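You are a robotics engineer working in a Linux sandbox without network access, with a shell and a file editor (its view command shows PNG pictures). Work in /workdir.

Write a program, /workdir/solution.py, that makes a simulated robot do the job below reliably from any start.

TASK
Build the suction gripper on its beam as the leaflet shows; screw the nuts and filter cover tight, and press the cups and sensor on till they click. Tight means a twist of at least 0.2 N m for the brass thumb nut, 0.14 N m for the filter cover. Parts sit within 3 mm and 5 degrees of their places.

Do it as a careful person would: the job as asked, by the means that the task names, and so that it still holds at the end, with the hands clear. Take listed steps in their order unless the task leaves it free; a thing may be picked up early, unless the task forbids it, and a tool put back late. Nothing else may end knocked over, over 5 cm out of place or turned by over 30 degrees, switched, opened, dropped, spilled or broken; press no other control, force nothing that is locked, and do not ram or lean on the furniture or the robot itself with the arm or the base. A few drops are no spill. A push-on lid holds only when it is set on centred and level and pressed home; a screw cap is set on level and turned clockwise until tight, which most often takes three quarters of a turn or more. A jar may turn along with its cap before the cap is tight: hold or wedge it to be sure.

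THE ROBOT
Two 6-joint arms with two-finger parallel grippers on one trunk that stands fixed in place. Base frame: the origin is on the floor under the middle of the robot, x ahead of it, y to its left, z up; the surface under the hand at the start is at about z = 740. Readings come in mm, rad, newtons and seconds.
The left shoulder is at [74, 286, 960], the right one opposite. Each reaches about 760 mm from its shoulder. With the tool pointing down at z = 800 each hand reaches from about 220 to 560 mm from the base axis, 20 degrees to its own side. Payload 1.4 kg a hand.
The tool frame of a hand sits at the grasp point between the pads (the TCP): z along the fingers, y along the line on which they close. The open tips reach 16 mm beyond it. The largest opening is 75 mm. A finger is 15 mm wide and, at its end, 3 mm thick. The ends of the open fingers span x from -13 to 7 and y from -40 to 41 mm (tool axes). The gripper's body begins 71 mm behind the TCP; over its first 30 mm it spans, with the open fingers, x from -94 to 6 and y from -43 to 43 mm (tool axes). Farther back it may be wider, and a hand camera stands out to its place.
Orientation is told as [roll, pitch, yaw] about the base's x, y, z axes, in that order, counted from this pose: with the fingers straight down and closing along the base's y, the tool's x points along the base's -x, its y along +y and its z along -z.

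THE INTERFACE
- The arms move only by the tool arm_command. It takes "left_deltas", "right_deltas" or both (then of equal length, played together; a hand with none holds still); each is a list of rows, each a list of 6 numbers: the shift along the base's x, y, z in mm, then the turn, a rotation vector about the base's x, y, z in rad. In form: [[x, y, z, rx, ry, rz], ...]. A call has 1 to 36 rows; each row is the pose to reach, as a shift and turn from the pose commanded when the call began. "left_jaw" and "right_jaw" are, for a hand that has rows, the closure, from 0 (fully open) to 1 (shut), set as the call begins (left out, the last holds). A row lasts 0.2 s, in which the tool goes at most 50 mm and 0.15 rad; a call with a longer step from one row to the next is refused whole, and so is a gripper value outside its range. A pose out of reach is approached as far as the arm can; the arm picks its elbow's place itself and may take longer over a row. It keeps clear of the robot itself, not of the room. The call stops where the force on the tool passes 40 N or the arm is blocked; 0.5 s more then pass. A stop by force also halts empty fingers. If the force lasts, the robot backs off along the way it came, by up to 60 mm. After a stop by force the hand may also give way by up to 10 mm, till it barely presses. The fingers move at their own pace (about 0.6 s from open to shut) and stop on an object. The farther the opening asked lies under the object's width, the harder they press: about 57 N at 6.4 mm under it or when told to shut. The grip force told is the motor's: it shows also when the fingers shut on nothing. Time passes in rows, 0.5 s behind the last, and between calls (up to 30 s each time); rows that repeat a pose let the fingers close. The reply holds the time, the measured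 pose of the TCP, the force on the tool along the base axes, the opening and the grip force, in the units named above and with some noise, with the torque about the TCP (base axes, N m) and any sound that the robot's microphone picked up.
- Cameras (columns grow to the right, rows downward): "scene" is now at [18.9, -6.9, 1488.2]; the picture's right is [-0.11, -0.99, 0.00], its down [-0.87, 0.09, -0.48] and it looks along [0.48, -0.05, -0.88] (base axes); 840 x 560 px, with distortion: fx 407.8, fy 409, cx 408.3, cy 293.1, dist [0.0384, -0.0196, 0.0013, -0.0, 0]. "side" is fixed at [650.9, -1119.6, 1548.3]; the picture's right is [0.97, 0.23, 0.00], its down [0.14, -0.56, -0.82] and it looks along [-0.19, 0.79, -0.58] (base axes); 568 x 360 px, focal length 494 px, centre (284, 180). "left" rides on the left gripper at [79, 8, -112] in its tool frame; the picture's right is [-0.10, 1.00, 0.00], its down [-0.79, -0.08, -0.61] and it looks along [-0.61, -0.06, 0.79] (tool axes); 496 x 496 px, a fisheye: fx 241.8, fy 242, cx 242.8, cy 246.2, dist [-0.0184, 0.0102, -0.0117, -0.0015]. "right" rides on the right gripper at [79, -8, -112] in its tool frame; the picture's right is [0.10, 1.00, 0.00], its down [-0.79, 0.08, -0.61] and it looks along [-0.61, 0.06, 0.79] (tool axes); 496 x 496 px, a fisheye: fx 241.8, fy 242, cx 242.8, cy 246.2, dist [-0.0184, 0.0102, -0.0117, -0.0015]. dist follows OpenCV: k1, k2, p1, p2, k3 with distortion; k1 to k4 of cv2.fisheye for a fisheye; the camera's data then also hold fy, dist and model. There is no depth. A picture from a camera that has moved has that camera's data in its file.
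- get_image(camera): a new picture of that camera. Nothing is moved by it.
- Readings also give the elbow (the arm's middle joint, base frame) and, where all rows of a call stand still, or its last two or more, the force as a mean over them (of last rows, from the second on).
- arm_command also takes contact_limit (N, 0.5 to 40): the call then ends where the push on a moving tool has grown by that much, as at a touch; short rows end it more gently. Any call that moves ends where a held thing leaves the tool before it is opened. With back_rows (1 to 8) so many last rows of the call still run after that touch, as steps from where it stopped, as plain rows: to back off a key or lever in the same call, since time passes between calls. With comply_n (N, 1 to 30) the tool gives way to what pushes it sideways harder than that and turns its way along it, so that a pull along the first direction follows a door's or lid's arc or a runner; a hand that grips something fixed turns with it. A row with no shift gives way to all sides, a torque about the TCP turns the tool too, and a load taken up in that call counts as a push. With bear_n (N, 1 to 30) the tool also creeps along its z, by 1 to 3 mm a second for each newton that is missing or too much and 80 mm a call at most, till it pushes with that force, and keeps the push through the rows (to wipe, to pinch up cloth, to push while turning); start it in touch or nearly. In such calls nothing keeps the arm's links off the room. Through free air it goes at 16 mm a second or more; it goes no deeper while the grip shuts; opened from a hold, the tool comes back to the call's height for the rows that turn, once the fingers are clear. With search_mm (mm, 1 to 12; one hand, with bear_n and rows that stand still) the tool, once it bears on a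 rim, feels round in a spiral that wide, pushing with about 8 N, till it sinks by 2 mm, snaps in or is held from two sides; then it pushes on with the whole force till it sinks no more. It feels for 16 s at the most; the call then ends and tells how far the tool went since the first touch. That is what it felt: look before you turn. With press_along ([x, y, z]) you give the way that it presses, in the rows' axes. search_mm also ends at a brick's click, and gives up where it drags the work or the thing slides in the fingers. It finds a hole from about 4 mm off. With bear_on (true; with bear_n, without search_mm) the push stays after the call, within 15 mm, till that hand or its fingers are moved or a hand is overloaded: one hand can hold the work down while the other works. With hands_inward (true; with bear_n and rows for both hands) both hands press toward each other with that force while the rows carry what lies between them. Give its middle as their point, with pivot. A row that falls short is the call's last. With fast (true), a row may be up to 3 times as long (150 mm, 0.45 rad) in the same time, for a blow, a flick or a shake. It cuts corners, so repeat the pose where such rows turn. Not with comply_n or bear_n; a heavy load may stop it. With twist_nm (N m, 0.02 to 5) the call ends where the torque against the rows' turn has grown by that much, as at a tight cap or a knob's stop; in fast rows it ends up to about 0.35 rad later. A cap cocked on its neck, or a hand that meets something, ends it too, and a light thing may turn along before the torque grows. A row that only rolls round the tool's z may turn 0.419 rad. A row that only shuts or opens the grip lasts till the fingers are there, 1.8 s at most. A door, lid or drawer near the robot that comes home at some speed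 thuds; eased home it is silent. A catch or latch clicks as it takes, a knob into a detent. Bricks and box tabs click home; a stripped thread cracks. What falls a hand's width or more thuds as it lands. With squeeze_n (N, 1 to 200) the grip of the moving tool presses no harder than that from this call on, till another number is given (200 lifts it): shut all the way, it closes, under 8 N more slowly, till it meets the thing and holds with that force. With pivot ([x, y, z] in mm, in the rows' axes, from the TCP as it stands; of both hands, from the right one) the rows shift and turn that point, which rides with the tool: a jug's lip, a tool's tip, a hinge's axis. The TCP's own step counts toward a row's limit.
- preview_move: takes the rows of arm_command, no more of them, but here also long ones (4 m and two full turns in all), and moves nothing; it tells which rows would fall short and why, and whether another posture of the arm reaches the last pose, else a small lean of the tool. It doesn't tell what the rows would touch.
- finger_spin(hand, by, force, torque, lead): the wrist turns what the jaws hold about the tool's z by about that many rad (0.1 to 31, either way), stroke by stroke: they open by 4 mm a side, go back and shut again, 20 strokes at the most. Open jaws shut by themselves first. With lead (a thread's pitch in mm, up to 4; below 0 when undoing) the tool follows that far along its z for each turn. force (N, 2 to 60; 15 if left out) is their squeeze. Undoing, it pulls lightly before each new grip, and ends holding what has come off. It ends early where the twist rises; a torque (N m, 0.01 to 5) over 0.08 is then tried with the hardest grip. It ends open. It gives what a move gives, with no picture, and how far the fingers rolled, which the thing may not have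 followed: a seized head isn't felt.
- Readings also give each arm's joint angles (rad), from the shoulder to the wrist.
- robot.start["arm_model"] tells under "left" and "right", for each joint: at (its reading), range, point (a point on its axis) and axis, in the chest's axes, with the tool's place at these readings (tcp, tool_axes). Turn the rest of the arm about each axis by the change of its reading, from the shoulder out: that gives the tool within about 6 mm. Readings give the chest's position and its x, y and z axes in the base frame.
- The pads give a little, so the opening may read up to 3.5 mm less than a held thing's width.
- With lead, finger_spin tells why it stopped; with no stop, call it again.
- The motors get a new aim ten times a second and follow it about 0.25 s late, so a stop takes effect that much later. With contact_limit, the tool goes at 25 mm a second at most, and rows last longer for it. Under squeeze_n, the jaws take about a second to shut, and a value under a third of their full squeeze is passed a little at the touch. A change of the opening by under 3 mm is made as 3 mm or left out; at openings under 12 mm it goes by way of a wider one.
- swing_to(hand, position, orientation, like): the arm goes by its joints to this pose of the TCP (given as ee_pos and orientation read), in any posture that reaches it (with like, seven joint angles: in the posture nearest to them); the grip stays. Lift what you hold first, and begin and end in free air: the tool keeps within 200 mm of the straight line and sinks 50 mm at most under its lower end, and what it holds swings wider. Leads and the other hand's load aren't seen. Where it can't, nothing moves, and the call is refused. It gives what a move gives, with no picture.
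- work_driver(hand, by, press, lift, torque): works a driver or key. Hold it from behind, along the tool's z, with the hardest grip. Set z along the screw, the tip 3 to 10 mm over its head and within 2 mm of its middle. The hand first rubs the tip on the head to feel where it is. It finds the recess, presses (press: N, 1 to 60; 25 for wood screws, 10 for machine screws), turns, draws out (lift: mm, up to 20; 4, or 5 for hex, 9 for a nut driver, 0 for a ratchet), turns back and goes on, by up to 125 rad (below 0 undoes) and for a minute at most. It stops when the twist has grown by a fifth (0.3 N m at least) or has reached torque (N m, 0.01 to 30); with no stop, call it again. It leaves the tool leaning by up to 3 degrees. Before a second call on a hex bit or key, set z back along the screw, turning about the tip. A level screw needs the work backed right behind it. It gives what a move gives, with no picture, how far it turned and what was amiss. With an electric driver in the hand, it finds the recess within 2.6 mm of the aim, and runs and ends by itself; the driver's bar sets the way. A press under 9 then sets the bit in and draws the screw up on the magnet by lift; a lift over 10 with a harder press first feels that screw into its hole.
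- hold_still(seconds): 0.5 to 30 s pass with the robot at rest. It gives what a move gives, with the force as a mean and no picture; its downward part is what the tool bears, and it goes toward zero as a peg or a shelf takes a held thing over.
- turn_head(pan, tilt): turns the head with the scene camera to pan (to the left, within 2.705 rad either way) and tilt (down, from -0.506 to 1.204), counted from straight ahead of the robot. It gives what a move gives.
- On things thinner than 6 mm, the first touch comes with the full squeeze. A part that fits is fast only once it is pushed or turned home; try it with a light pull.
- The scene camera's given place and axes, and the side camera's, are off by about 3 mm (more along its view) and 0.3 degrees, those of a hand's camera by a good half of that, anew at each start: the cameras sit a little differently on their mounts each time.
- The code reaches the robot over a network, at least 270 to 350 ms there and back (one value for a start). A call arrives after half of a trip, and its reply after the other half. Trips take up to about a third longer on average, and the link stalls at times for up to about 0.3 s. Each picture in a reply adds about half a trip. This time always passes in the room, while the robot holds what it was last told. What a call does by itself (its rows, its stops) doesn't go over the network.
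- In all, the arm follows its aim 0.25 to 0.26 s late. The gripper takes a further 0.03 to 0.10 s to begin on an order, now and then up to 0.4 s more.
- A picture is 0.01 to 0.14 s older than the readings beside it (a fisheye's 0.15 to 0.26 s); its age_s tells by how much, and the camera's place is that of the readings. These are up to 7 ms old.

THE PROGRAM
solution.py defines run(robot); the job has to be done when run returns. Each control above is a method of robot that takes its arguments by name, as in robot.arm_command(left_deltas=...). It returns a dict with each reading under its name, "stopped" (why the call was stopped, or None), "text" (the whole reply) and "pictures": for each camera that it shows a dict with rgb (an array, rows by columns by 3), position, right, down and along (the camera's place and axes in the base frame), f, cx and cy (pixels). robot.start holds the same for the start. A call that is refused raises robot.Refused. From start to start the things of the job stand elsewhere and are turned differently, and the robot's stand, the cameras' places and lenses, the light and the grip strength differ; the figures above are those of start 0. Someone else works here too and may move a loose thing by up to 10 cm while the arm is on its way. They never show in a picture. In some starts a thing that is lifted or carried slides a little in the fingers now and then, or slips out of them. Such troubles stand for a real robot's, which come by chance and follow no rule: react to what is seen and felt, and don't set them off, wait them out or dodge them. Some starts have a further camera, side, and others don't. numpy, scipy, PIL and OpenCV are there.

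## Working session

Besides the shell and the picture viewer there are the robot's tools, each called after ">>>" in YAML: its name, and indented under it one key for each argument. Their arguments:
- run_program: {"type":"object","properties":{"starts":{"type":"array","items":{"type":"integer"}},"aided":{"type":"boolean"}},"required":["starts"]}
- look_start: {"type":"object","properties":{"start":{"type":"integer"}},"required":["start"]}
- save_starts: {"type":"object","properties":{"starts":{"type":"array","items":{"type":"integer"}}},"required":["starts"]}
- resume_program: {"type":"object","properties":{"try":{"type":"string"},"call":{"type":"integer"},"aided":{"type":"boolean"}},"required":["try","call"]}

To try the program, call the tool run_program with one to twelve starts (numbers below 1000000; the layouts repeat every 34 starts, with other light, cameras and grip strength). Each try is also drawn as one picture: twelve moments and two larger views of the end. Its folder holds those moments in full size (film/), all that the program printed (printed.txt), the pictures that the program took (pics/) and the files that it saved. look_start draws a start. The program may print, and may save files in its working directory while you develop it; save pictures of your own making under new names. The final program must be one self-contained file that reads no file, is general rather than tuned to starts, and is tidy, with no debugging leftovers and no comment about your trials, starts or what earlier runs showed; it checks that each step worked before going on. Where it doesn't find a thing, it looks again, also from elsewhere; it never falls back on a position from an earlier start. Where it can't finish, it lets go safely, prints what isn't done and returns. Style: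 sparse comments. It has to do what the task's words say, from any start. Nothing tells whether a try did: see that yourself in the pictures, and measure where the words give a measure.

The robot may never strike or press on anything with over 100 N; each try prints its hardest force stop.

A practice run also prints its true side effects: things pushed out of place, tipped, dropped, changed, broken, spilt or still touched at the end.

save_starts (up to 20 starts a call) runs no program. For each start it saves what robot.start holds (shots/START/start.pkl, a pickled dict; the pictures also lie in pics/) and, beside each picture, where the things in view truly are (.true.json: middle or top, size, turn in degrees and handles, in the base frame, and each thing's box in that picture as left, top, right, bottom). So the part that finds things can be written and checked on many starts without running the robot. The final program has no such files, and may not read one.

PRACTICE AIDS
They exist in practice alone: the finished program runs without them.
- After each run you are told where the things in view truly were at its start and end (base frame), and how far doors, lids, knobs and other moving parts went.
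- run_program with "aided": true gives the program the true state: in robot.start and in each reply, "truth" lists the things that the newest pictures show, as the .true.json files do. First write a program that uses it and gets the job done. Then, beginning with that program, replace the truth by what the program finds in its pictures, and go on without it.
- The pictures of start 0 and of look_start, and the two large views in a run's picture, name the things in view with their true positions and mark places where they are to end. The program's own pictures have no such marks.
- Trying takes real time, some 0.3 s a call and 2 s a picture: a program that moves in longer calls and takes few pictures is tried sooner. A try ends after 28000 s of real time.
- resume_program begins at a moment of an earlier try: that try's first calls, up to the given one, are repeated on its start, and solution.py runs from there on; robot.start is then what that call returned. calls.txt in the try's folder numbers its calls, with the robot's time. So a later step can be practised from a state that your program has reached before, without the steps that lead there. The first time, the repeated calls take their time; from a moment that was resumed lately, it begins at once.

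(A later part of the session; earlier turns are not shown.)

```bash
cd /workdir; cat src/30_arm.py
```

```text
# ---------------------------------------------------------------- an arm

FLEX = np.array([0, 1.2, -2.0, 10.0, 0, 0]) * 1e-3          # rad per N m, between reading and link
BACKLASH = np.array([3.3, 1.7, 0.3, 1.4, 3.3, 2.5]) * 1e-3
INWARD = rad(70)                                            # the trunk stops the first joint soon after
STIFFNESS = np.array([80.0, 80.0, 80.0, 10.0, 10.0, 10.0])  # N m per rad
# What is learnt of an arm: joint offsets, their local drift, its base's shift against the beam, its camera's turn.
ERROR_SPREAD = np.r_[rad([1.7, 1.0, 1.0, 2.8, 1.6, 3.6]), np.array([1.5, 2, 2, 3, 2.5, 2.5]) * 1e-3, 9, 7, 1.5, [0.003] * 3]
LEAD_SPREAD = np.array([2.1, 2.8, 3.5, 5.6, 5.0, 4.2]) * 1e-3
PULSE_GAIN = np.array([0.6, 0.7, 0.6, 0.45, 0.45, 0.5])
PULSE_NOISE = np.array([1.5, 3.0, 4.0, 2.0, 1.5, 2.0]) * 1e-3
PRESSES = ((19, 0.1), (23, 0.1), (25, 0.25), (28, 0), (28, 0.35), (32, 0.15))    # N, and the share that goes outward
PARK = np.array([270.0, 330, 980])                          # of the left hand

# Outline of the open right gripper as its camera sees it: segments in tool axes.
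GRIPPER_OUTLINE = np.array([
    [11.4, 56.2, -57.3, 10.1, 42.6, -20.8], [9.7, 41.3, -15.8, 7.9, 38.7, 8.7], [-4.4, 36.5, 13.6, -43.9, 36.3, -43.2],
    [4.7, 37.4, 14.7, -1.1, 37.5, 15.3], [-21.2, 51.8, -69.5, 15.2, 52.4, -69.0], [9.7, -44.0, -20.6, 12.0, -55.9, -55.2],
    [7.6, -39.5, 8.6, 9.3, -42.7, -15.9], [-35.1, -36.9, -32.9, -1.3, -35.8, 9.4], [11.9, -56.1, -58.0, 12.9, -55.4, -73.3],
    [2.2, 18.7, -72.2, 1.2, -0.8, -71.8], [9.3, -6.3, -66.0, 9.3, -24.2, -66.0], [-4.6, -2.0, -67.4, -4.6, -1.7, -60.4],
]).reshape(-1, 2, 3)

# A finger from its inner face outward: (z, x from, x to, thickness).
FINGER = np.array([(16, -3, 7, 2), (8, -8, 8, 3), (-20, -28, 10, 6.5), (-48, -47, 11.5, 15), (-58, -75, 12, 19),
                   (-72, -94, 13, 19)], float)


def gripper_hulls(opening):
    """Convex pieces of the gripper, in tool axes."""
    hulls = [corners((13, -94), (-46, 46), (-65, -100)), corners((-10, -75), (-32, 32), (-100, -200))]
    for s in (-1, 1):
        rings = [corners((x0, x1), s * (opening / 2 + np.array([0, thick])), [z]) for z, x0, x1, thick in FINGER]
        hulls += [np.vstack(pair) for pair in zip(rings, rings[1:])]
    return hulls


def nominal_mount(side):
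    along = unit([-0.6117, 0.0594 * side, 0.7888])
    right = np.array([0.0976 * side, 0.9952, 0])
    right = unit(right - along * (along @ right))
    return pose(np.c_[right, np.cross(along, right), along], [78.5, -7.8 * side, -112.3])


def blend(A, B, t, turn=None):
    """Pose between A and B; a tool that closes level keeps doing so."""
    turn = wrap(yaw_of(B) - yaw_of(A)) if turn is None else turn
    rest = logm((rz(turn) @ A[:3, :3]).T @ B[:3, :3])
    return pose(rz(turn * t) @ A[:3, :3] @ expm(rest * t), A[:3, 3] * (1 - t) + B[:3, 3] * t)


class Arm:
    """Moves one arm by its true pose, working against the friction of each joint."""

    def __init__(self, robot, name):
        self.robot, self.name = robot, name
        self.errors, self.doubt = np.zeros(18), np.diag(ERROR_SPREAD**2)
        self.play, self.seat = np.zeros(6), nominal_mount(SIDE[name])
        self.band_trim, self.sag_trim, self.pulse_trim = np.zeros(6), np.zeros(6), np.zeros((2, 6))
        self.travel, self.snaps, self.slip, self.barred, self.failures = np.zeros(6), 0, None, [], []
        self.q = self.joints(robot.start)
        self.take(robot.start)
        self.lead_doubt = np.diag(np.r_[np.zeros(6), LEAD_SPREAD, LEAD_SPREAD]**2)
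        self.reset_aim(0.5)

    def reset_aim(self, spread, strain=0.0):
        """Takes the measured pose for the commanded one, with so many mm of doubt."""
        self.aim = forward(self.name, self.q + strain)
        self.lead_doubt[:6], self.lead_doubt[:, :6] = 0, 0
        self.lead_doubt[:6, :6] = np.diag(spread * np.repeat([1, 0.004], 3))**2

    def joints(self, reply):
        return np.delete(reply[self.name + "_joint angles"], 2)

    def take(self, reply):
        q = self.joints(reply)
        self.play = np.clip(self.play + (q - self.q) / BACKLASH, -1, 1)
        self.travel += abs(q - self.q)
        self.q, self.reply = q, reply
        self.snaps += any(sound in str(reply.get("heard")) for sound in ("snap", "click"))
        self.opening = reply[self.name + "_opening"]
        self.force = np.array(reply.get(self.name + "_mean force", reply[self.name + "_contact_force"]))
        self.load = jacobian(self.name, q).T @ np.r_[1e-3 * self.force, reply[self.name + "_torque"]]

    @property
    def holding(self):
        return self.opening > 4 and self.reply[self.name + "_grip_force"] > 0.35

    @property
    def offset(self):
        return self.errors[:6] + self.errors[6:12]

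    @property
    def base(self):
        return self.errors[12:15]

    @property
    def mount(self):
        return self.seat @ pose(expm(self.errors[15:]))

    @property
    def link_angles(self):
        return self.q + self.offset + FLEX * gravity(self.name, self.q) - BACKLASH * self.play

    @property
    def tool(self):
        return shifted(forward(self.name, self.link_angles), self.base)

    def jacobian(self, point):
        return jacobian(self.name, self.link_angles, point - self.base)

    def reading_for(self, T):
        q = inverse(self.name, shifted(T, -self.base))
        return q - self.offset - FLEX * gravity(self.name, q)

    def slack(self, T):
        """How far the nearest joint is from its limit at these poses, or the hand from the parked one."""
        q = inverse(self.name, shifted(T, -self.base))
        limits = np.minimum(q - self.offset - Q_MIN, Q_MAX - q + self.offset).min(-1)
        limits = np.minimum(limits, norm(T[..., :2, 3] - PARK[:2] * [1, SIDE[self.name]], axis=-1) / 200 - 0.8)
        for barred in self.barred:
            limits = np.minimum(limits, norm(q - self.offset - barred, axis=-1))
        return np.minimum(limits, np.minimum(q[..., 2] - Q_MIN[2], 2.5 * (INWARD - q[..., 0])))

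    def friction(self, q):
        """Half width of each joint's dead band, and the command offset at its middle."""
        load = gravity(self.name, q)
        band = np.array([6.5, 10, 5, 22, 18, 14]) + np.array([0, 2.3, 2.7, 8, 8, 8]) * abs(load)
        return band * 1e-3, self.sag_trim - np.array([0, 0.5, 0.8, 4, 4, 4]) * load * 1e-3

    def send(self, commands, opening=None, resumes=2, **options):
        """Plays joint commands, one a row. A stop for a slip in the fingers is noted, and the move goes on."""
        poses = []
        for q in commands:
            T, before = forward(self.name, np.clip(q, Q_MIN + 0.005, Q_MAX - 0.005)), poses[-1] if poses else self.aim
            step = gap(before, T)
            n = int(max(norm(step[:3]) / 49, norm(step[3:]) / 0.145) / (3 if options.get("fast") else 1)) + 1
            poses += [twist(step * (k + 1) / n, before[:3, 3]) @ before for k in range(n)]
        if opening is not None:
            options[self.name + "_jaw"] = float(np.clip(1 - opening / 75, 0, 1))
        for i in range(0, len(poses), 36):
            rows = [gap(self.aim, T).tolist() for T in poses[i:i + 36]]
            reply = self.robot.arm_command(**{self.name + "_deltas": rows}, **options)
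            self.take(reply)
            if reply["stopped"]:
                self.reset_aim(4.0)
                if "left the tool" in reply["stopped"] and resumes:
                    self.slip = self.tool[:3, 3]
                    nearest = norm(np.array(commands) - self.q, axis=1).argmin()
                    return self.send(commands[nearest:], None, resumes - 1, **options)
                break
            if any("out of reach" in key for key in reply):
                self.barred = self.barred[-3:] + [self.q]
                self.reset_aim(6.0, -self.load / STIFFNESS)
                raise Trouble(f"the {self.name} arm fell short")
            self.aim = poses[i:i + 36][-1]
        return reply

    def rest_command(self):
        return self.q + self.friction(self.q)[1]

    def commands_for(self, poses):
        """Commands that lead each joint by its friction, the readings they should give and the ways they end in."""
        commands, way, last = [], np.zeros(6), self.q - BACKLASH * self.play
        for T in poses:
            q = self.reading_for(T)
            way = np.clip(way + (q - last) / 0.002, -1, 1)
            band, sag = self.friction(q)
            commands.append(q + sag + way * (band + self.band_trim + BACKLASH))
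            last = q
        return commands, last + way * BACKLASH, way

    def route(self, targets, speed):
        """Poses a row apart through the targets, easing in and out."""
        poses = [self.tool] + list(targets)
        steps = [gap(a, b) for a, b in zip(poses, poses[1:])]
        knots = np.cumsum([0] + [max(norm(s[:3]), 330 * norm(s[3:]), 1e-3) for s in steps])
        n = int(knots[-1] / (0.2 * speed) * 1.3) + 2
        t = np.arange(1, n + 1) / n
        places = np.interp((t - 0.3 * np.sin(2 * np.pi * t) / (2 * np.pi)) * knots[-1], knots, np.arange(len(knots)))
        spans = np.minimum(places.astype(int), len(steps) - 1)
        return [blend(poses[k], poses[k + 1], u - k) for k, u in zip(spans, places)]

    def glide(self, *targets, speed=200, opening=None, free=True, again=True):
        before = self.q
        commands, goal, way = self.commands_for(self.route(targets, speed))
        stretched = goal[2] < 0.62     # a nearly straight elbow follows late
        reply = self.send(commands + commands[-1:] * (2 + 3 * stretched) + [goal + self.friction(goal)[1]] * (1 + stretched), opening)
        if reply["stopped"] or (free and self.force[2] > 9):
            raise Trouble(f"the {self.name} hand met something")
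        if free and not self.learn(goal, way * (abs(goal - before) > 0.02) * (abs(way) > 0.9)) and again:
            self.glide(targets[-1], speed=60, again=False)

    def learn(self, goal, way):
        """Kalman update of the commanded pose and the friction from where the joints came to rest. False if far off."""
        turn = np.eye(6)
        turn[3:, 3:] = R = self.aim[:3, :3]
        H = np.c_[np.linalg.solve(jacobian(self.name, self.q), turn), -np.diag(way), -np.eye(6)]
        P = self.lead_doubt + np.diag(np.r_[np.zeros(6), LEAD_SPREAD, LEAD_SPREAD] * 0.15)**2
        miss, noise = self.q - goal, np.where(way == 0, 0.1, 0.7 * LEAD_SPREAD)
        near = (abs(miss) < self.friction(goal)[0] + 0.025 + 0.015 * np.eye(6)[5] + 0.1 * max(0.9 - goal[2], 0)).all()
        if not near:
            note('  aim lost', 1e3 * miss, way, self.force)
            P[:6, :6] += np.diag(np.repeat([20, 0.08], 3))**2
            noise = np.minimum(noise, self.friction(goal)[0])
        S = H @ P @ H.T + np.diag(noise)**2
        limit = 3 * np.sqrt(np.diag(S))
        K = P @ H.T @ np.linalg.inv(S)
        x, self.lead_doubt = K @ np.clip(miss, -limit, limit), P - K @ H @ P
        self.aim = pose(R @ expm(x[3:6]), self.aim[:3, 3] + x[:3])
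        self.band_trim, self.sag_trim = self.band_trim + x[6:12], self.sag_trim + x[12:]
        return near

    def nudge(self, step):
        """Moves joints by a few mrad with one short pulse of the command."""
        way, before = np.sign(step), self.q
        step = step + BACKLASH * (way - self.play) * abs(way)
        band, sag = self.friction(before)
        kick = way * (1.55 * band + np.where(way > 0, *self.pulse_trim)) + step / PULSE_GAIN
        rest = before + sag
        self.send([rest, rest + kick, rest], fast=True)
        learn = 0.6 * np.clip((step - self.q + before) * way, -0.006, 0.006) / PULSE_GAIN
        self.pulse_trim = np.clip(self.pulse_trim + learn * np.array([way > 0, way < 0]), -0.02, 0.03)
        self.sag_trim = self.sag_trim - 0.8 * np.clip(self.q - before, -0.006, 0.006) * (way == 0)

    def settle(self, target, tolerance=(1.0, 1.0, 1.0, 0.02), point=(0, 0, 0), tries=6, slant=(0, 0)):
        """Brings a point of the tool within the tolerance (ahead, aside, up, turn) of its target, on a slant through it."""
        weight = np.diag(1 / np.r_[tolerance[:3], [tolerance[3]] * 3])
        weight[:2, 2] = -np.divide(slant, tolerance[:2])
        weight[:3, :3] = weight[:3, :3] @ rz(-yaw_of(target))
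        here = pose(None, point)
        for attempt in range(tries + 1):
            error = weight @ gap(self.tool @ here, target @ here)
            if abs(error).max() < 1 or attempt == tries:
                return abs(error).max()
            J = weight @ self.jacobian(apply(self.tool, point))
            plans = []
            for use in map(np.array, itertools.product((0, 1), repeat=6)):
                step = np.linalg.solve((J * use).T @ (J * use) + np.eye(6) * 0.03**-2, (J * use).T @ error)
                noise = (PULSE_NOISE + 0.15 * abs(step)) * use
                plans.append((norm(error - J @ step)**2 + 0.4 * norm(J * noise)**2, step * use))
            cost, step = min(plans, key=lambda plan: plan[0])
            if cost > norm(error)**2 - 0.3:
                return abs(error).max()
            if abs(step).max() > 0.025:
                self.glide(target, speed=60)
            else:
                self.nudge(step)

    def grip(self, opening, rows=3, **options):
        self.send([self.rest_command()] * rows, opening, **options)

    def relax(self):
        self.grip(None, 2)

    def bearing_down(self, commands, point, force, aside=0.0):
        """The commands with a push added at a point that rides with the tool: downward, and a share of it aside."""
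        local, push = apply(inv(self.tool), point), 1e-3 * force * (aside - UP)
        return [q + push @ jacobian(self.name, q, apply(forward(self.name, q), local))[:3] / STIFFNESS for q in commands]

    def dip_commands(self, point, depth):
        """Commands that lower a point by the shoulder alone, which keeps it from straying sideways."""
        band, sag = self.friction(self.q)
        way, drop = np.sign(depth), depth / -self.jacobian(point)[2, 1]
        lead = way * (band[1] + self.band_trim[1]) + BACKLASH[1] * (way - self.play[1])
        return [self.q + sag + np.eye(6)[1] * (lead + drop * k / 3) for k in (1, 2, 3, 3)]

    def slant(self, point):
        """How far a point goes ahead and aside for each mm that the shoulder lifts it."""
        way = self.jacobian(point)[:3, 1] @ rz(yaw_of(self.tool))
        return way[:2] / way[2]

    def twirl(self, target, point, depth, force, angles, draw):
        """Sets a point down and draws it back, turning to and fro about it under a light push, so that a hole finds its pin."""
        path = np.concatenate([np.linspace(a, b, int(abs(b - a) / 0.1) + 2)[1:] for a, b in zip((0, *angles), angles)])
        back = np.linspace(0, -draw, len(path))[:, None] * rz(yaw_of(target))[:, 0]
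        commands = self.commands_for([shifted(turned(target, a, point), shift) for a, shift in zip(path, back)])[0]
        commands = self.bearing_down(commands, point, force)
        self.send(self.dip_commands(point, depth) + commands + commands[-1:], fast=True)

    def push(self, targets, point, force):
        commands = self.commands_for(self.route(targets, 30))[0]
        commands = [self.bearing_down([q], point, force * (k + 1) / len(commands))[0] for k, q in enumerate(commands)]
        self.send(commands + commands[-1:] * 2)

    def snap_down(self, point, outward):
        """Presses down at a point ever harder, following it as it yields outward. Returns whether a snap was heard."""
        rest, before, local = self.rest_command(), self.snaps, apply(inv(self.tool), point)
        ahead = rz(yaw_of(self.tool))[:, 0]
        for force, share in PRESSES:
            # Each press rises and falls within one call, since a call must not end far from its aim.
            levels = force * np.array([0.25, 0.5, 0.75, 1, 1, 1, 1, 1, 0.65, 0.3, 0.1, 0.1])
            reply = self.send([self.bearing_down([rest], point, f, 0.05 * ahead + share * outward)[0] for f in levels], resumes=0)
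            if reply["stopped"]:
                self.send([rest] * 3, resumes=0)
            note('  force', force, share, (apply(self.tool, local) - point) @ rz(yaw_of(self.tool)), self.force @ rz(yaw_of(self.tool)))
            if self.snaps > before or "its limit" in str(reply["stopped"]) or norm(apply(self.tool, local) - point) > 11:
                break
        self.unsettle(0.08)
        return self.snaps > before

    def stroke(self, start, centre, angle, opening, wait, force=0.0, **options):
        """Sets the fingers, waits so many rows for them and turns about the vertical through the centre."""
        n = int(abs(angle) / (0.17 if angle < 0 else 0.24)) + 2
        t = np.arange(1, n + 1) / n
        t = t - 0.2 * np.sin(2 * np.pi * t) / (2 * np.pi)
        commands, goal, _ = self.commands_for([turned(start, angle * u, centre) for u in t])
        commands = self.bearing_down(commands, centre, force)
        rows = [self.rest_command()] * wait + commands + commands[-1:] + [goal + self.friction(goal)[1]]
        return self.send(rows, opening, fast=True, **options)

    def twist_about(self, point):
        """The torque on the tool about the vertical through a point, N m."""
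        return self.reply[self.name + "_torque"][2] + 1e-3 * np.cross(self.tool[:3, 3] - point, self.force)[2]

    def picture(self):
        keep = np.ones(18)
        keep[6:12] = np.exp(-self.travel.sum() / 1.5 - 0.15 * np.minimum(self.travel / 0.005, 1))
        self.errors, self.travel = self.errors * keep, np.zeros(6)
        self.doubt = self.doubt * np.outer(keep, keep) + np.diag(ERROR_SPREAD**2 * (1 - keep**2))
        view = View(self.robot.get_image(camera=self.name)["pictures"][self.name], self.tool @ self.mount)
        for hull in gripper_hulls(self.opening):
            view.hide(apply(self.tool, hull))
        return view

    def sensitivity(self, view):
        """How the arm's errors move things in its picture, and the spread of that twist about the camera."""
        G = np.zeros((6, 18))
        G[:, :6] = G[:, 6:12] = -self.jacobian(view.eye)
        G[:3, 12:15], G[3:, 15:] = -np.eye(3), -view.C[:3, :3]
        return G, G @ self.doubt @ G.T + np.diag([0.3] * 3 + [0.0007] * 3)**2

    def doubt_at(self, view, point):
        """Covariance of where a point appears in a view, from the arm's errors."""
        A = np.c_[np.eye(3), np.cross(np.eye(3), point - view.eye).T]
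        return A @ self.sensitivity(view)[1] @ A.T

    def unsettle(self, share):
        self.doubt = self.doubt + np.diag(share * ERROR_SPREAD)**2

    def correct(self, view, G, S, fit):
        self.errors = self.errors + self.doubt @ G.T @ np.linalg.solve(S, fit.x)
        view.C = self.tool @ self.mount

    def calibrate(self, view, marks, others):
        """Kalman update of the arm's errors from the beam and what is fixed on it. Returns the fit's score."""
        G, S = self.sensitivity(view)
        fit, unsure = view.fit(marks, others, S, (6, 4, 3, 2, 2), view.eye, room=True), np.diag(S)[3:].max() > 0.012**2
        if unsure or (fit.score < 0.62 and fit.count > 150):
            more = np.diag(0.35 * ERROR_SPREAD)**2
            wide = S + G @ more @ G.T + unsure * np.diag([6] * 3 + [0.015] * 3)**2
            best = search_beam(view, marks, others, wide, fit, 20 if unsure else 5 * (fit.score < 0.45))
            note('  search', fit.score, int(fit.count), best.score, int(best.count), deg(best.x - fit.x))
            if best.score > max(fit.score + 0.07 * (not unsure), 0.58):
                self.doubt = self.doubt + more
                self.correct(view, G, wide, best)
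                G, S = self.sensitivity(view)
                fit = view.fit(marks, others, S, (4, 3, 2, 2), view.eye, room=True)
        if fit.score < (0.65 if unsure else 0.45) or fit.count < (150 if unsure else 80):
            return 0.0
        self.correct(view, G, S, fit)
        W, PG = np.linalg.inv(S), self.doubt @ G.T
        self.doubt = self.doubt - PG @ (W - W @ np.linalg.solve(fit.info + W, W)) @ PG.T
        self.doubt = (self.doubt + self.doubt.T) / 2
        return fit.score

    def seat_camera(self, view):
        """Finds how the camera sits on its mount from the outline of the open fingers."""
        side, t = SIDE[self.name], np.linspace(0, 1, 10)[:, None]
        ends = GRIPPER_OUTLINE * [1, side, 1]
        P = (ends[:, :1] * (1 - t) + ends[:, 1:] * t).reshape(-1, 3)
        G = np.repeat(unit(ends[:, 1] - ends[:, 0]), 10, 0) * side
        sigma, x = np.array([2.0] * 3 + [0.003] * 3), np.zeros(6)

        def seat(x):
            return nominal_mount(side) @ pose(expm(x[3:]), x[:3])

        for reach in (10, 7, 4, 3, 2, 2):
            uv, n = view.lens.across(inv(seat(x)), P, G)
            offset, quality = match(view.image, uv, n, np.full((len(P), 3), 1 / 240), reach)
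            J = np.stack([((view.lens.project(apply(inv(seat(x + e)), P)) - uv) * n).sum(1) / e.sum()
                          for e in np.diag(sigma * 1e-3)], 1)
            dx = np.zeros(6)
            for _ in range(4):
                w = quality / (1 + ((offset - J @ dx) / max(0.3 * reach, 0.5))**2)**2
                dx = np.linalg.solve((J.T * w) @ J + np.diag(sigma**-2), (J.T * w) @ offset - x / sigma**2)
            x = x + dx
        return np.mean((quality > 0) & (abs(offset - J @ dx) < 0.7)), seat(x)


def search_beam(view, marks, others, spread, fit, tries):
    """Looks for a better fit of the beam: slid along its length, and from scattered starts."""
    def fitted(start, reaches):
        return view.fit(marks, others, spread, reaches, view.eye, start, room=True)

    def slid(fit):
        for _ in range(2):
            shift = view.displaced(fit.D).slide(marks, others, 36) if fit.score > 0.3 else 0 * UP
            if abs(shift[1]) > 1.5 or (norm(shift) > 4 and fit.score < 0.7):
                fit = max(fit, fitted(fit.x + [*shift, 0, 0, 0], (5, 4, 3, 2, 2)), key=worth)
        return fit

    def worth(fit):
        return fit.score * np.sqrt(fit.count)

    best = slid(fit)
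    for start in view.scatter(marks, others, spread, view.eye, tries) if tries and best.score < 0.8 else ():
        best = max(best, slid(fitted(start, (6, 5, 4, 3, 2, 2))), key=worth)
        if best.score > 0.8:
            break
    return best


def find_beam(view):
    """Searches a picture from a fixed camera for the beam. Returns the score and the body."""
    P, G, gauges, weight = view.outline([Body(BEAM, pose(None, (540, 0, TABLE)))], [])
    keep = np.random.default_rng(0).random(len(P)) < weight * 500 / max(weight.sum(), 1)
    P, G, gauges = P[keep] - (540, 0, TABLE), G[keep], gauges[keep]
    if len(P) < 50:
        return 0.0, None
    image, ys, guesses = cv2.GaussianBlur(view.image, (0, 0), 1.0), np.arange(-120, 121, 6), []
    for yaw, x in itertools.product(rad([-4, -2, 0, 2, 4]), range(380, 720, 3)):
        n = view.lens.across(inv(view.C) @ pose(rz(yaw), (x, 0, TABLE)), P, G)[1]
        uv = view.project(P @ rz(yaw).T + np.c_[0 * ys + x, ys, 0 * ys + TABLE][:, None])
        merit = np.clip(((sample(image, uv + 2 * n) - sample(image, uv - 2 * n)) * gauges).sum(2), -0.3, 0.7).mean(1)
        guesses.append((merit.max(), x, ys[merit.argmax()], yaw))
    found = []
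    for _, x, y, yaw in sorted(guesses)[-4:]:
        beam = Body(BEAM, pose(rz(yaw), (x, y, TABLE)))
        fit = view.fit([beam], [], [10, 10, 3, 0.004, 0.004, 0.02], (4, 3, 2, 2, 2))
        T = fit.D @ beam.T
        found.append((fit.score, Body(BEAM, pose(rz(yaw_of(T)), (T[0, 3], T[1, 3], TABLE)))))
    return max(found, key=lambda f: f[0])
```

```bash
cd /workdir; sed -n 280,297p src/60_job.py; cat src/10_vision.py | sed -n 180,415p
```

```text
        if not arm.holding and (arm.opening < 4 or self.world.absent(view, part, fit)):
            self.held, self.last_seen = None, part.centre if arm.slip is None else arm.slip
            raise Moved(f"the {part.kind} is not in the fingers")
        part.score = fit.score
        if fit.score > 0.25:
            W = np.linalg.inv(S + blur)
            part.T = twist(S @ W @ (fit.x - too_far), part.centre) @ part.T
            S = S - S @ (W - W @ np.linalg.solve(fit.info + W, W)) @ S
        flipped = self.turn_over(view, part, fit)
        self.hold, self.hold_doubt, arm.slip = inv(arm.tool) @ part.T, R.T @ S @ R, None
        if flipped:
            raise Moved(f"the {part.kind} is held the other way up")
        if seat is not None and fit.score < 0.15 and fit.count > 40:
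            raise Moved(f"the {part.kind} has shifted in the fingers")
        if seat is not None and seat.kind == "cup":
            pin, ray = Body(PIN, pose(None, seat.home[:3, 3])), unit(seat.home[:3, 3] - view.eye)
            pin_fit = max((view.fit([pin], [part], [1.0] * 3 + [1e-4] * 3, (4, 3, 3), start=np.r_[side * across, 0, 0, 0])
                           for side in (0, -1.5, 1.5)), key=lambda f: f.score)
        self.dist = np.r_[picture.get("dist", []), np.zeros(5)][:5]
        self.fisheye = picture.get("model") == "fisheye"
        self.size = np.array(picture["rgb"].shape[1::-1])

    def project(self, X):
        x, y, z, d = X[..., 0], X[..., 1], X[..., 2], self.dist
        if self.fisheye:
            r = np.hypot(x, y) + 1e-9
            t = np.minimum(np.arctan2(r, z), 1.3)
            t2 = t * t
            k = t * (1 + t2 * (d[0] + t2 * (d[1] + t2 * (d[2] + t2 * d[3])))) / r
            u, v = x * k, y * k
        else:
            u, v = x / np.maximum(z, 1e-3), y / np.maximum(z, 1e-3)
            r2 = np.minimum(u * u + v * v, 2.0)
            k = 1 + r2 * (d[0] + r2 * (d[1] + r2 * d[4]))
            u, v = (u * k + 2 * d[2] * u * v + d[3] * (r2 + 2 * u * u),
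                    v * k + d[2] * (r2 + 2 * v * v) + 2 * d[3] * u * v)
        return np.stack([u, v], -1) * self.f + self.c

    def rays(self, uv):
        uv = np.asarray(uv, float)
        a = (uv - self.c) / self.f
        for _ in range(5):
            t = norm(a, axis=-1, keepdims=True) + 1e-9
            D = np.concatenate([a * np.sin(t) / t, np.cos(t)] if self.fisheye else [a, 0 * t + 1], -1)
            a = a + (uv - self.project(D)) / self.f
        return unit(D)

    def across(self, M, points, tangents):
        """Image points of edge samples under the pose M, and their image normals."""
        uv = self.project(apply(M, points))
        return uv, unit(self.project(apply(M, points + 0.1 * tangents)) - uv) @ [[0, 1], [-1, 0]]


def balanced(rgb):
    """The picture scaled so that the table top has its usual colour."""
    image = rgb.astype(np.float32)
    r, g, b = cv2.split(cv2.blur(image, (5, 5)))
    top = (r > 1.08 * b) & (r < 1.9 * b) & (g > 0.8 * r) & (g < 1.08 * r) & (g > 45)
    if top.sum() > 500:
        top &= g >= np.percentile(g[top], 40)
        image *= (np.array(COLOUR["table"]) / np.median(image[top], 0)).astype(np.float32)
    return image


def sample(image, uv):
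    uv = uv.astype(np.float32)
    return cv2.remap(image, uv[..., 0], uv[..., 1], cv2.INTER_LINEAR, borderMode=cv2.BORDER_REPLICATE)


def subdued(c):
    return c - 0.55 * c.mean(-1, keepdims=True)


def gauge(a, b):
    """Colour weights under which the step from a to b reads 1; blind to shade beside a strong colour."""
    sat_a, sat_b = (np.ptp(c, axis=1) / c.max(1) for c in (a, b))
    pale, step = unit(np.where((sat_a > sat_b)[:, None], b, a)), b - a
    hue = step - pale * (step * pale).sum(1, keepdims=True)
    strong = (np.maximum(sat_a, sat_b) > 0.5) & (norm(hue, axis=1) > 8)
    d = unit(np.where(strong[:, None], hue + 0.08 * step, subdued(subdued(step))))
    return d / np.maximum((d * step).sum(1, keepdims=True), 1)


def match(image, uv, normals, gauges, reach):
    """Offset of the likeliest edge along each normal, and its quality."""
    s = np.arange(-reach - 1, reach + 1.05, 0.5)
    line = uv[:, None] + s[None, :, None] * normals[:, None]
    along = (normals @ [[0, -1], [1, 0]])[:, None]
    v = np.einsum("nsc,nc->ns", sum(sample(image, line + k * along) for k in (-1, 0, 1)) / 3, gauges)
    s, slope = s[2:-2], 0.8 * (v[:, 4:] - v[:, :-4] + 2 * (v[:, 3:-1] - v[:, 1:-3]))
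    quality = np.minimum(slope, 1.0) - 0.25 * np.clip(slope - 2, 0, 2)
    peak = np.zeros(slope.shape, bool)
    peak[:, 1:-1] = (slope[:, 1:-1] >= slope[:, :-2]) & (slope[:, 1:-1] > slope[:, 2:]) & (quality[:, 1:-1] > 0.15)
    merit = peak * np.sqrt(np.maximum(quality, 0)) * np.exp(-0.5 * (s / (0.7 * reach))**2)
    i, j = np.arange(len(uv)), np.clip(merit.argmax(1), 1, len(s) - 2)
    left, mid, right = slope[i, j - 1], slope[i, j], slope[i, j + 1]
    offset = s[j] + 0.5 * np.clip(0.5 * (left - right) / np.minimum(left - 2 * mid + right, -1e-6), -0.5, 0.5)
    return offset, np.where(merit[i, j] > 0, np.clip(quality[i, j] * 1.5, 0, 1), 0)


def behind_platform(eye, X):
    """Whether the robot's platform hides points on the table from an eye."""
    over, back = eye[..., 2] - PLATFORM[1] - 5, PLATFORM[0] + 5 - eye[..., 0]
    return (back > 0) & (back * (eye[..., 2] - X[..., 2]) > over * (X[..., 0] - eye[..., 0]))


class Fit:
    """Result of an edge fit: the twist x about a centre, as a pose D, and the picture's information on it."""

    def __init__(self, x, centre, info=None, score=0.0, count=0.0):
        self.x, self.D, self.score, self.count = x, twist(x, centre), score, count
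        self.info = np.zeros((6, 6)) if info is None else info


class View:
    def __init__(self, picture, camera=None):
        self.lens, self.image = Lens(picture), balanced(picture["rgb"])
        U, _, V = np.linalg.svd(np.c_[picture["right"], picture["down"], picture["along"]])
        self.told = pose(U @ V, picture["position"])
        self.C = self.told if camera is None else camera
        free = np.zeros(self.image.shape[:2], np.uint8)
        free[4:-4, 4:-4] = 1
        if self.lens.fisheye:
            free &= cv2.circle(0 * free, tuple(int(n) for n in self.lens.size // 2), int(self.lens.size[0] / 2), 1, -1)
        self.free = free

    @property
    def eye(self):
        return self.C[:3, 3]

    def displaced(self, D):
        """The view as it would be if the whole room were moved by D."""
        view = copy.copy(self)
        view.C = inv(D) @ self.C
        return view

    def project(self, X):
        return self.lens.project(apply(inv(self.C), X))

    def rays(self, uv):
        return self.lens.rays(uv) @ self.C[:3, :3].T

    def shows(self, X):
        ij = np.clip(np.round(self.project(X)).astype(int), 0, self.lens.size - 1)
        return (self.free[ij[..., 1], ij[..., 0]] > 0) & ((X - self.eye) @ self.C[:3, 2] > 0) & ~behind_platform(self.eye, X)

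    def balance(self, centre):
        """Scales the colours again, by the table top round a point."""
        P = centre + corners(range(-240, 91, 10), range(-420, 421, 10), [0])
        P = P[self.shows(P) & (norm(P - self.eye, axis=1) < 450)]
        if len(P) > 150:
            c = sample(cv2.blur(self.image, (3, 3)), self.project(P)[None])[0] + 1
            warmth = np.log(c[:, 0] / c[:, 2])
            keep = (warmth > 0.12) & (warmth < 0.7) & (c[:, 1] > 0.8 * c[:, 0]) & (c[:, 1] > 70)
            if keep.sum() > 80:
                c = c[keep]
                gain = np.array(COLOUR["table"]) / np.median(c / c[:, 1:2], 0) / np.percentile(c[:, 1], 70)
                self.image *= gain.astype(np.float32)

    def hide(self, corners, margin=2):
        """Leaves out what lies behind the convex hull of these points."""
        t = np.linspace(0, 1, 5)[:, None, None, None]
        uv = self.project((corners[:, None] * t + corners[None] * (1 - t)).reshape(-1, 3))
        hull = cv2.convexHull(np.round(np.clip(uv, -5000, 5000)).astype(np.int32))
        cv2.fillConvexPoly(self.free, hull, 0)
        cv2.polylines(self.free, [hull], True, 0, 2 * margin)

    def outline(self, bodies, others):
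        """Visible edge samples of the bodies: points, tangents, colour gauges and weights."""
        P, G = map(np.vstack, zip(*(body.edges(self.eye) for body in bodies)))
        seen = self.shows(P)
        P, G = P[seen], G[seen]
        P[:, 2] = np.maximum(P[:, 2], TABLE_SEEN)
        uv, far = self.project(P), norm(P - self.eye, axis=1)
        along = (self.project(P + 0.1 * G) - uv) * 10
        n, span = unit(along) @ [[0, 1], [-1, 0]], norm(along, axis=1)
        D = np.vstack([unit(P - self.eye)] + [self.rays(uv + k * n) for k in (-0.3, 0.3, -2.2, 2.2)])
        depth, colour, who = cast(bodies + others, self.eye, D)
        depth, colour, shiny = depth.reshape(5, -1), colour.reshape(5, -1, 3), who.reshape(5, -1) == -2
        g = gauge(colour[1], colour[2])
        clutter = np.maximum(abs(((colour[3] - colour[1]) * g).sum(1)), abs(((colour[4] - colour[2]) * g).sum(1)))
        ok = ((depth[0] > far - 0.3) & (norm(subdued(colour[2] - colour[1]), axis=1) > 14) & (clutter < 0.7)
              & ~shiny[1] & ~shiny[2] & (span * far / self.lens.f[0] > 0.25))
        return P[ok], G[ok], g[ok], np.minimum(span[ok] * 1.2, 1.0)

    def merits(self, outline, X, width):
        """How well the picture's edges suit an outline with its points at each of the places X."""
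        P, G, gauges, weight = outline
        uv, n = self.project(X), width * self.lens.across(inv(self.C), P, G)[1]
        step = ((sample(self.image, uv + n) - sample(self.image, uv - n)) * gauges).sum(2)
        return (np.clip(step, -0.2, 0.7) * self.shows(X)) @ weight

    def slide(self, bodies, others, reach):
        """The shift along the first body's y, and toward the eye, that suits the cross edges best."""
        outline, way = self.outline(bodies, others), bodies[0].T[:3, 1]
        outline = [a[abs(outline[1] @ way) < 0.9] for a in outline]
        nearer = unit(np.cross(way, np.cross(self.eye - bodies[0].centre, way)))
        shifts = corners(range(-reach, reach + 1), range(-12, 13, 3), [0])[:, :2] @ [way, nearer]
        return shifts[self.merits(outline, outline[0] + shifts[:, None], 1.3).argmax()] if outline[3].sum() > 12 else 0 * way

    def scatter(self, bodies, others, spread, centre, count):
        """The most promising of many twists drawn from the spread."""
        outline, random = self.outline(bodies, others), np.random.default_rng(0)
        keep = random.random(len(outline[3])) < outline[3] * 130 / max(outline[3].sum(), 1)
        if keep.sum() < 20:
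            return []
        outline, x = [a[keep] for a in outline], random.multivariate_normal(np.zeros(6), spread, 2500)
        X = (outline[0] - centre) @ Rotation.from_rotvec(-x[:, 3:]).as_matrix() + (centre + x[:, :3])[:, None]
        return x[np.argsort(-self.merits(outline, X.astype(np.float32), 1.7))[:count]]

    def fit(self, bodies, others, spread, reaches=(4, 3, 2, 2), centre=None, start=None, room=False):
        """Moves the bodies, or the room with them, till their edges lie on the picture's; spread is the prior on that twist."""
        centre = bodies[0].p if centre is None else centre
        spread = np.asarray(spread, float)
        prior = np.diag(spread**-2.0) if spread.ndim == 1 else np.linalg.inv(spread)
        x = np.zeros(6) if start is None else np.array(start, float)
        W, drawn = inv(self.C), None
        for reach in reaches:
            D = twist(x, centre)
            if drawn is None or abs(self.lens.project(apply(W @ D, P)) - drawn).max() > 2.5:
                view, now = (self.displaced(D), bodies) if room else (self, [b.moved(D) for b in bodies])
                P, G, gauges, weight = view.outline(now, others)
                if len(P) < 8:
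                    return Fit(x, centre)
                drawn, slop = view.project(P), np.hypot(1, 0.45 * self.lens.f[0] / norm(P - view.eye, axis=1))
                if not room:
                    P, G = apply(inv(D), P), G @ D[:3, :3]
            uv, n = self.lens.across(W @ D, P, G)
            offset, quality = match(self.image, uv, n, gauges, reach)
            steps = np.diag([1e-2] * 3 + [1e-4] * 3)
            J = np.stack([((self.lens.project(apply(W @ twist(x + e, centre), P)) - uv) * n).sum(1) / e.sum()
                          for e in steps], 1)
            scale, dx = np.maximum(0.3 * reach, 0.55 * slop), np.zeros(6)
            for _ in range(4):
                w = quality * weight / (1 + ((offset - J @ dx) / scale)**2)**2 / (1.6 * np.maximum(1, scale))**2
                info = (J.T * w) @ J
                dx = np.linalg.solve(info + prior, (J.T * w) @ offset - prior @ x)
            x = x + dx
        agree = quality * np.exp(-0.5 * ((offset - J @ dx) / (0.64 * slop))**2)
        return Fit(x, centre, info, float(weight @ agree / weight.sum()), float(weight.sum()))


def locate(views, body, others, spread, reaches):
    """Fits a body in one view after another. Returns the mean score."""
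    doubt, noise = np.diag(np.square(spread)), np.diag(np.minimum(spread, [1.5, 1.5, 1.0, 0.015, 0.015, 0.015])**2)
    scores = []
    for view in views:
        S = doubt + noise
        fit = view.fit([body], others, S, reaches, body.centre)
        W = np.linalg.inv(S)
        body.T = twist(doubt @ W @ fit.x, body.centre) @ body.T
        doubt = doubt - doubt @ (W - W @ np.linalg.solve(fit.info + W, W)) @ doubt
        scores.append((fit.score * fit.count, fit.count))
    return sum(s for s, _ in scores) / (sum(n for _, n in scores) + 5)
```

```bash
cd /workdir; cat tmp/e1.py; cat dev/x/full.py; cat build.py; ls runs | tail -40; du -sh runs/* | sort -h | tail -5
```

```text
import re
def sub(path, old, new, n=1):
    s=open(path).read()
    assert s.count(old)>=1, (path, old)
    assert n==0 or s.count(old)==n, (path, old, s.count(old))
    open(path,'w').write(s.replace(old,new))
def between(path, a, b, new):
    s=open(path).read();i=s.index(a);j=s.index(b,i)
    open(path,'w').write(s[:i]+new+s[j:])
A,W,P,J,M,V,G=('/workdir/src/'+f for f in('30_arm.py','40_world.py','50_plan.py','60_job.py','20_models.py','10_vision.py','00_geom.py'))

T0=time.time();_ck=checkpoint
def checkpoint(job,shaken):
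    _ck(job,shaken)
    if time.time()-T0>85*60: note('END by time');raise Trouble('time')
"""build.py            -> dev/prog.py only
   build.py dev [RESUME] -> solution.py that loads src + hook (development only)
   build.py FILE       -> the same with FILE appended
   build.py final      -> self-contained solution.py"""
import glob,sys,hashlib,re
src=''.join(open(f).read() for f in sorted(glob.glob('/workdir/src/*.py')))
mode=sys.argv[1] if len(sys.argv)>1 else None
full=src+open('/workdir/dev/hook.py').read()+(open(mode).read() if mode not in(None,'final','dev') else '')
if len(sys.argv)>2: full+=f'\nRESUME={sys.argv[2]!r}\n'
open('/workdir/dev/prog.py','w').write(full)
if mode=='final':
    out=''.join(l for l in src.splitlines(True) if not re.match(r'\s*(note|snap|checkpoint|probe_note)\(|\s*robot = tap\(|\s*job = restored\(|\s*C0 = ',l))
    compile(out,'solution.py','exec');open('/workdir/solution.py','w').write(out)
elif mode:
    f='/workdir/dev/builds/b%s.py'%hashlib.md5(full.encode()).hexdigest()[:8];open(f,'w').write(full)
    open('/workdir/solution.py','w').write(f'''import importlib.util,sys
spec=importlib.util.spec_from_file_location('prog',{f!r});prog=sys.modules['prog']=importlib.util.module_from_spec(spec);spec.loader.exec_module(prog)
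run=prog.guarded
''')
043_start14
043_start25
043_start3
043_start36
043_start44
043_start5
043_start57
043_start9
045_start0
045_start11
045_start15
045_start17
045_start19
045_start22
045_start24
045_start27
045_start3
045_start30
045_start5
045_start6
046_start1
046_start10
046_start12
046_start14
046_start17
046_start22
046_start25
046_start26
046_start27
046_start3
046_start5
046_start9
047_start16
047_start18
047_start2
047_start23
047_start36
047_start50
047_start57
1022M	runs/043_start14
1.1G	runs/043_start5
1.1G	runs/043_start9
1.4G	runs/043_start3
1.9G	runs/043_start25
```

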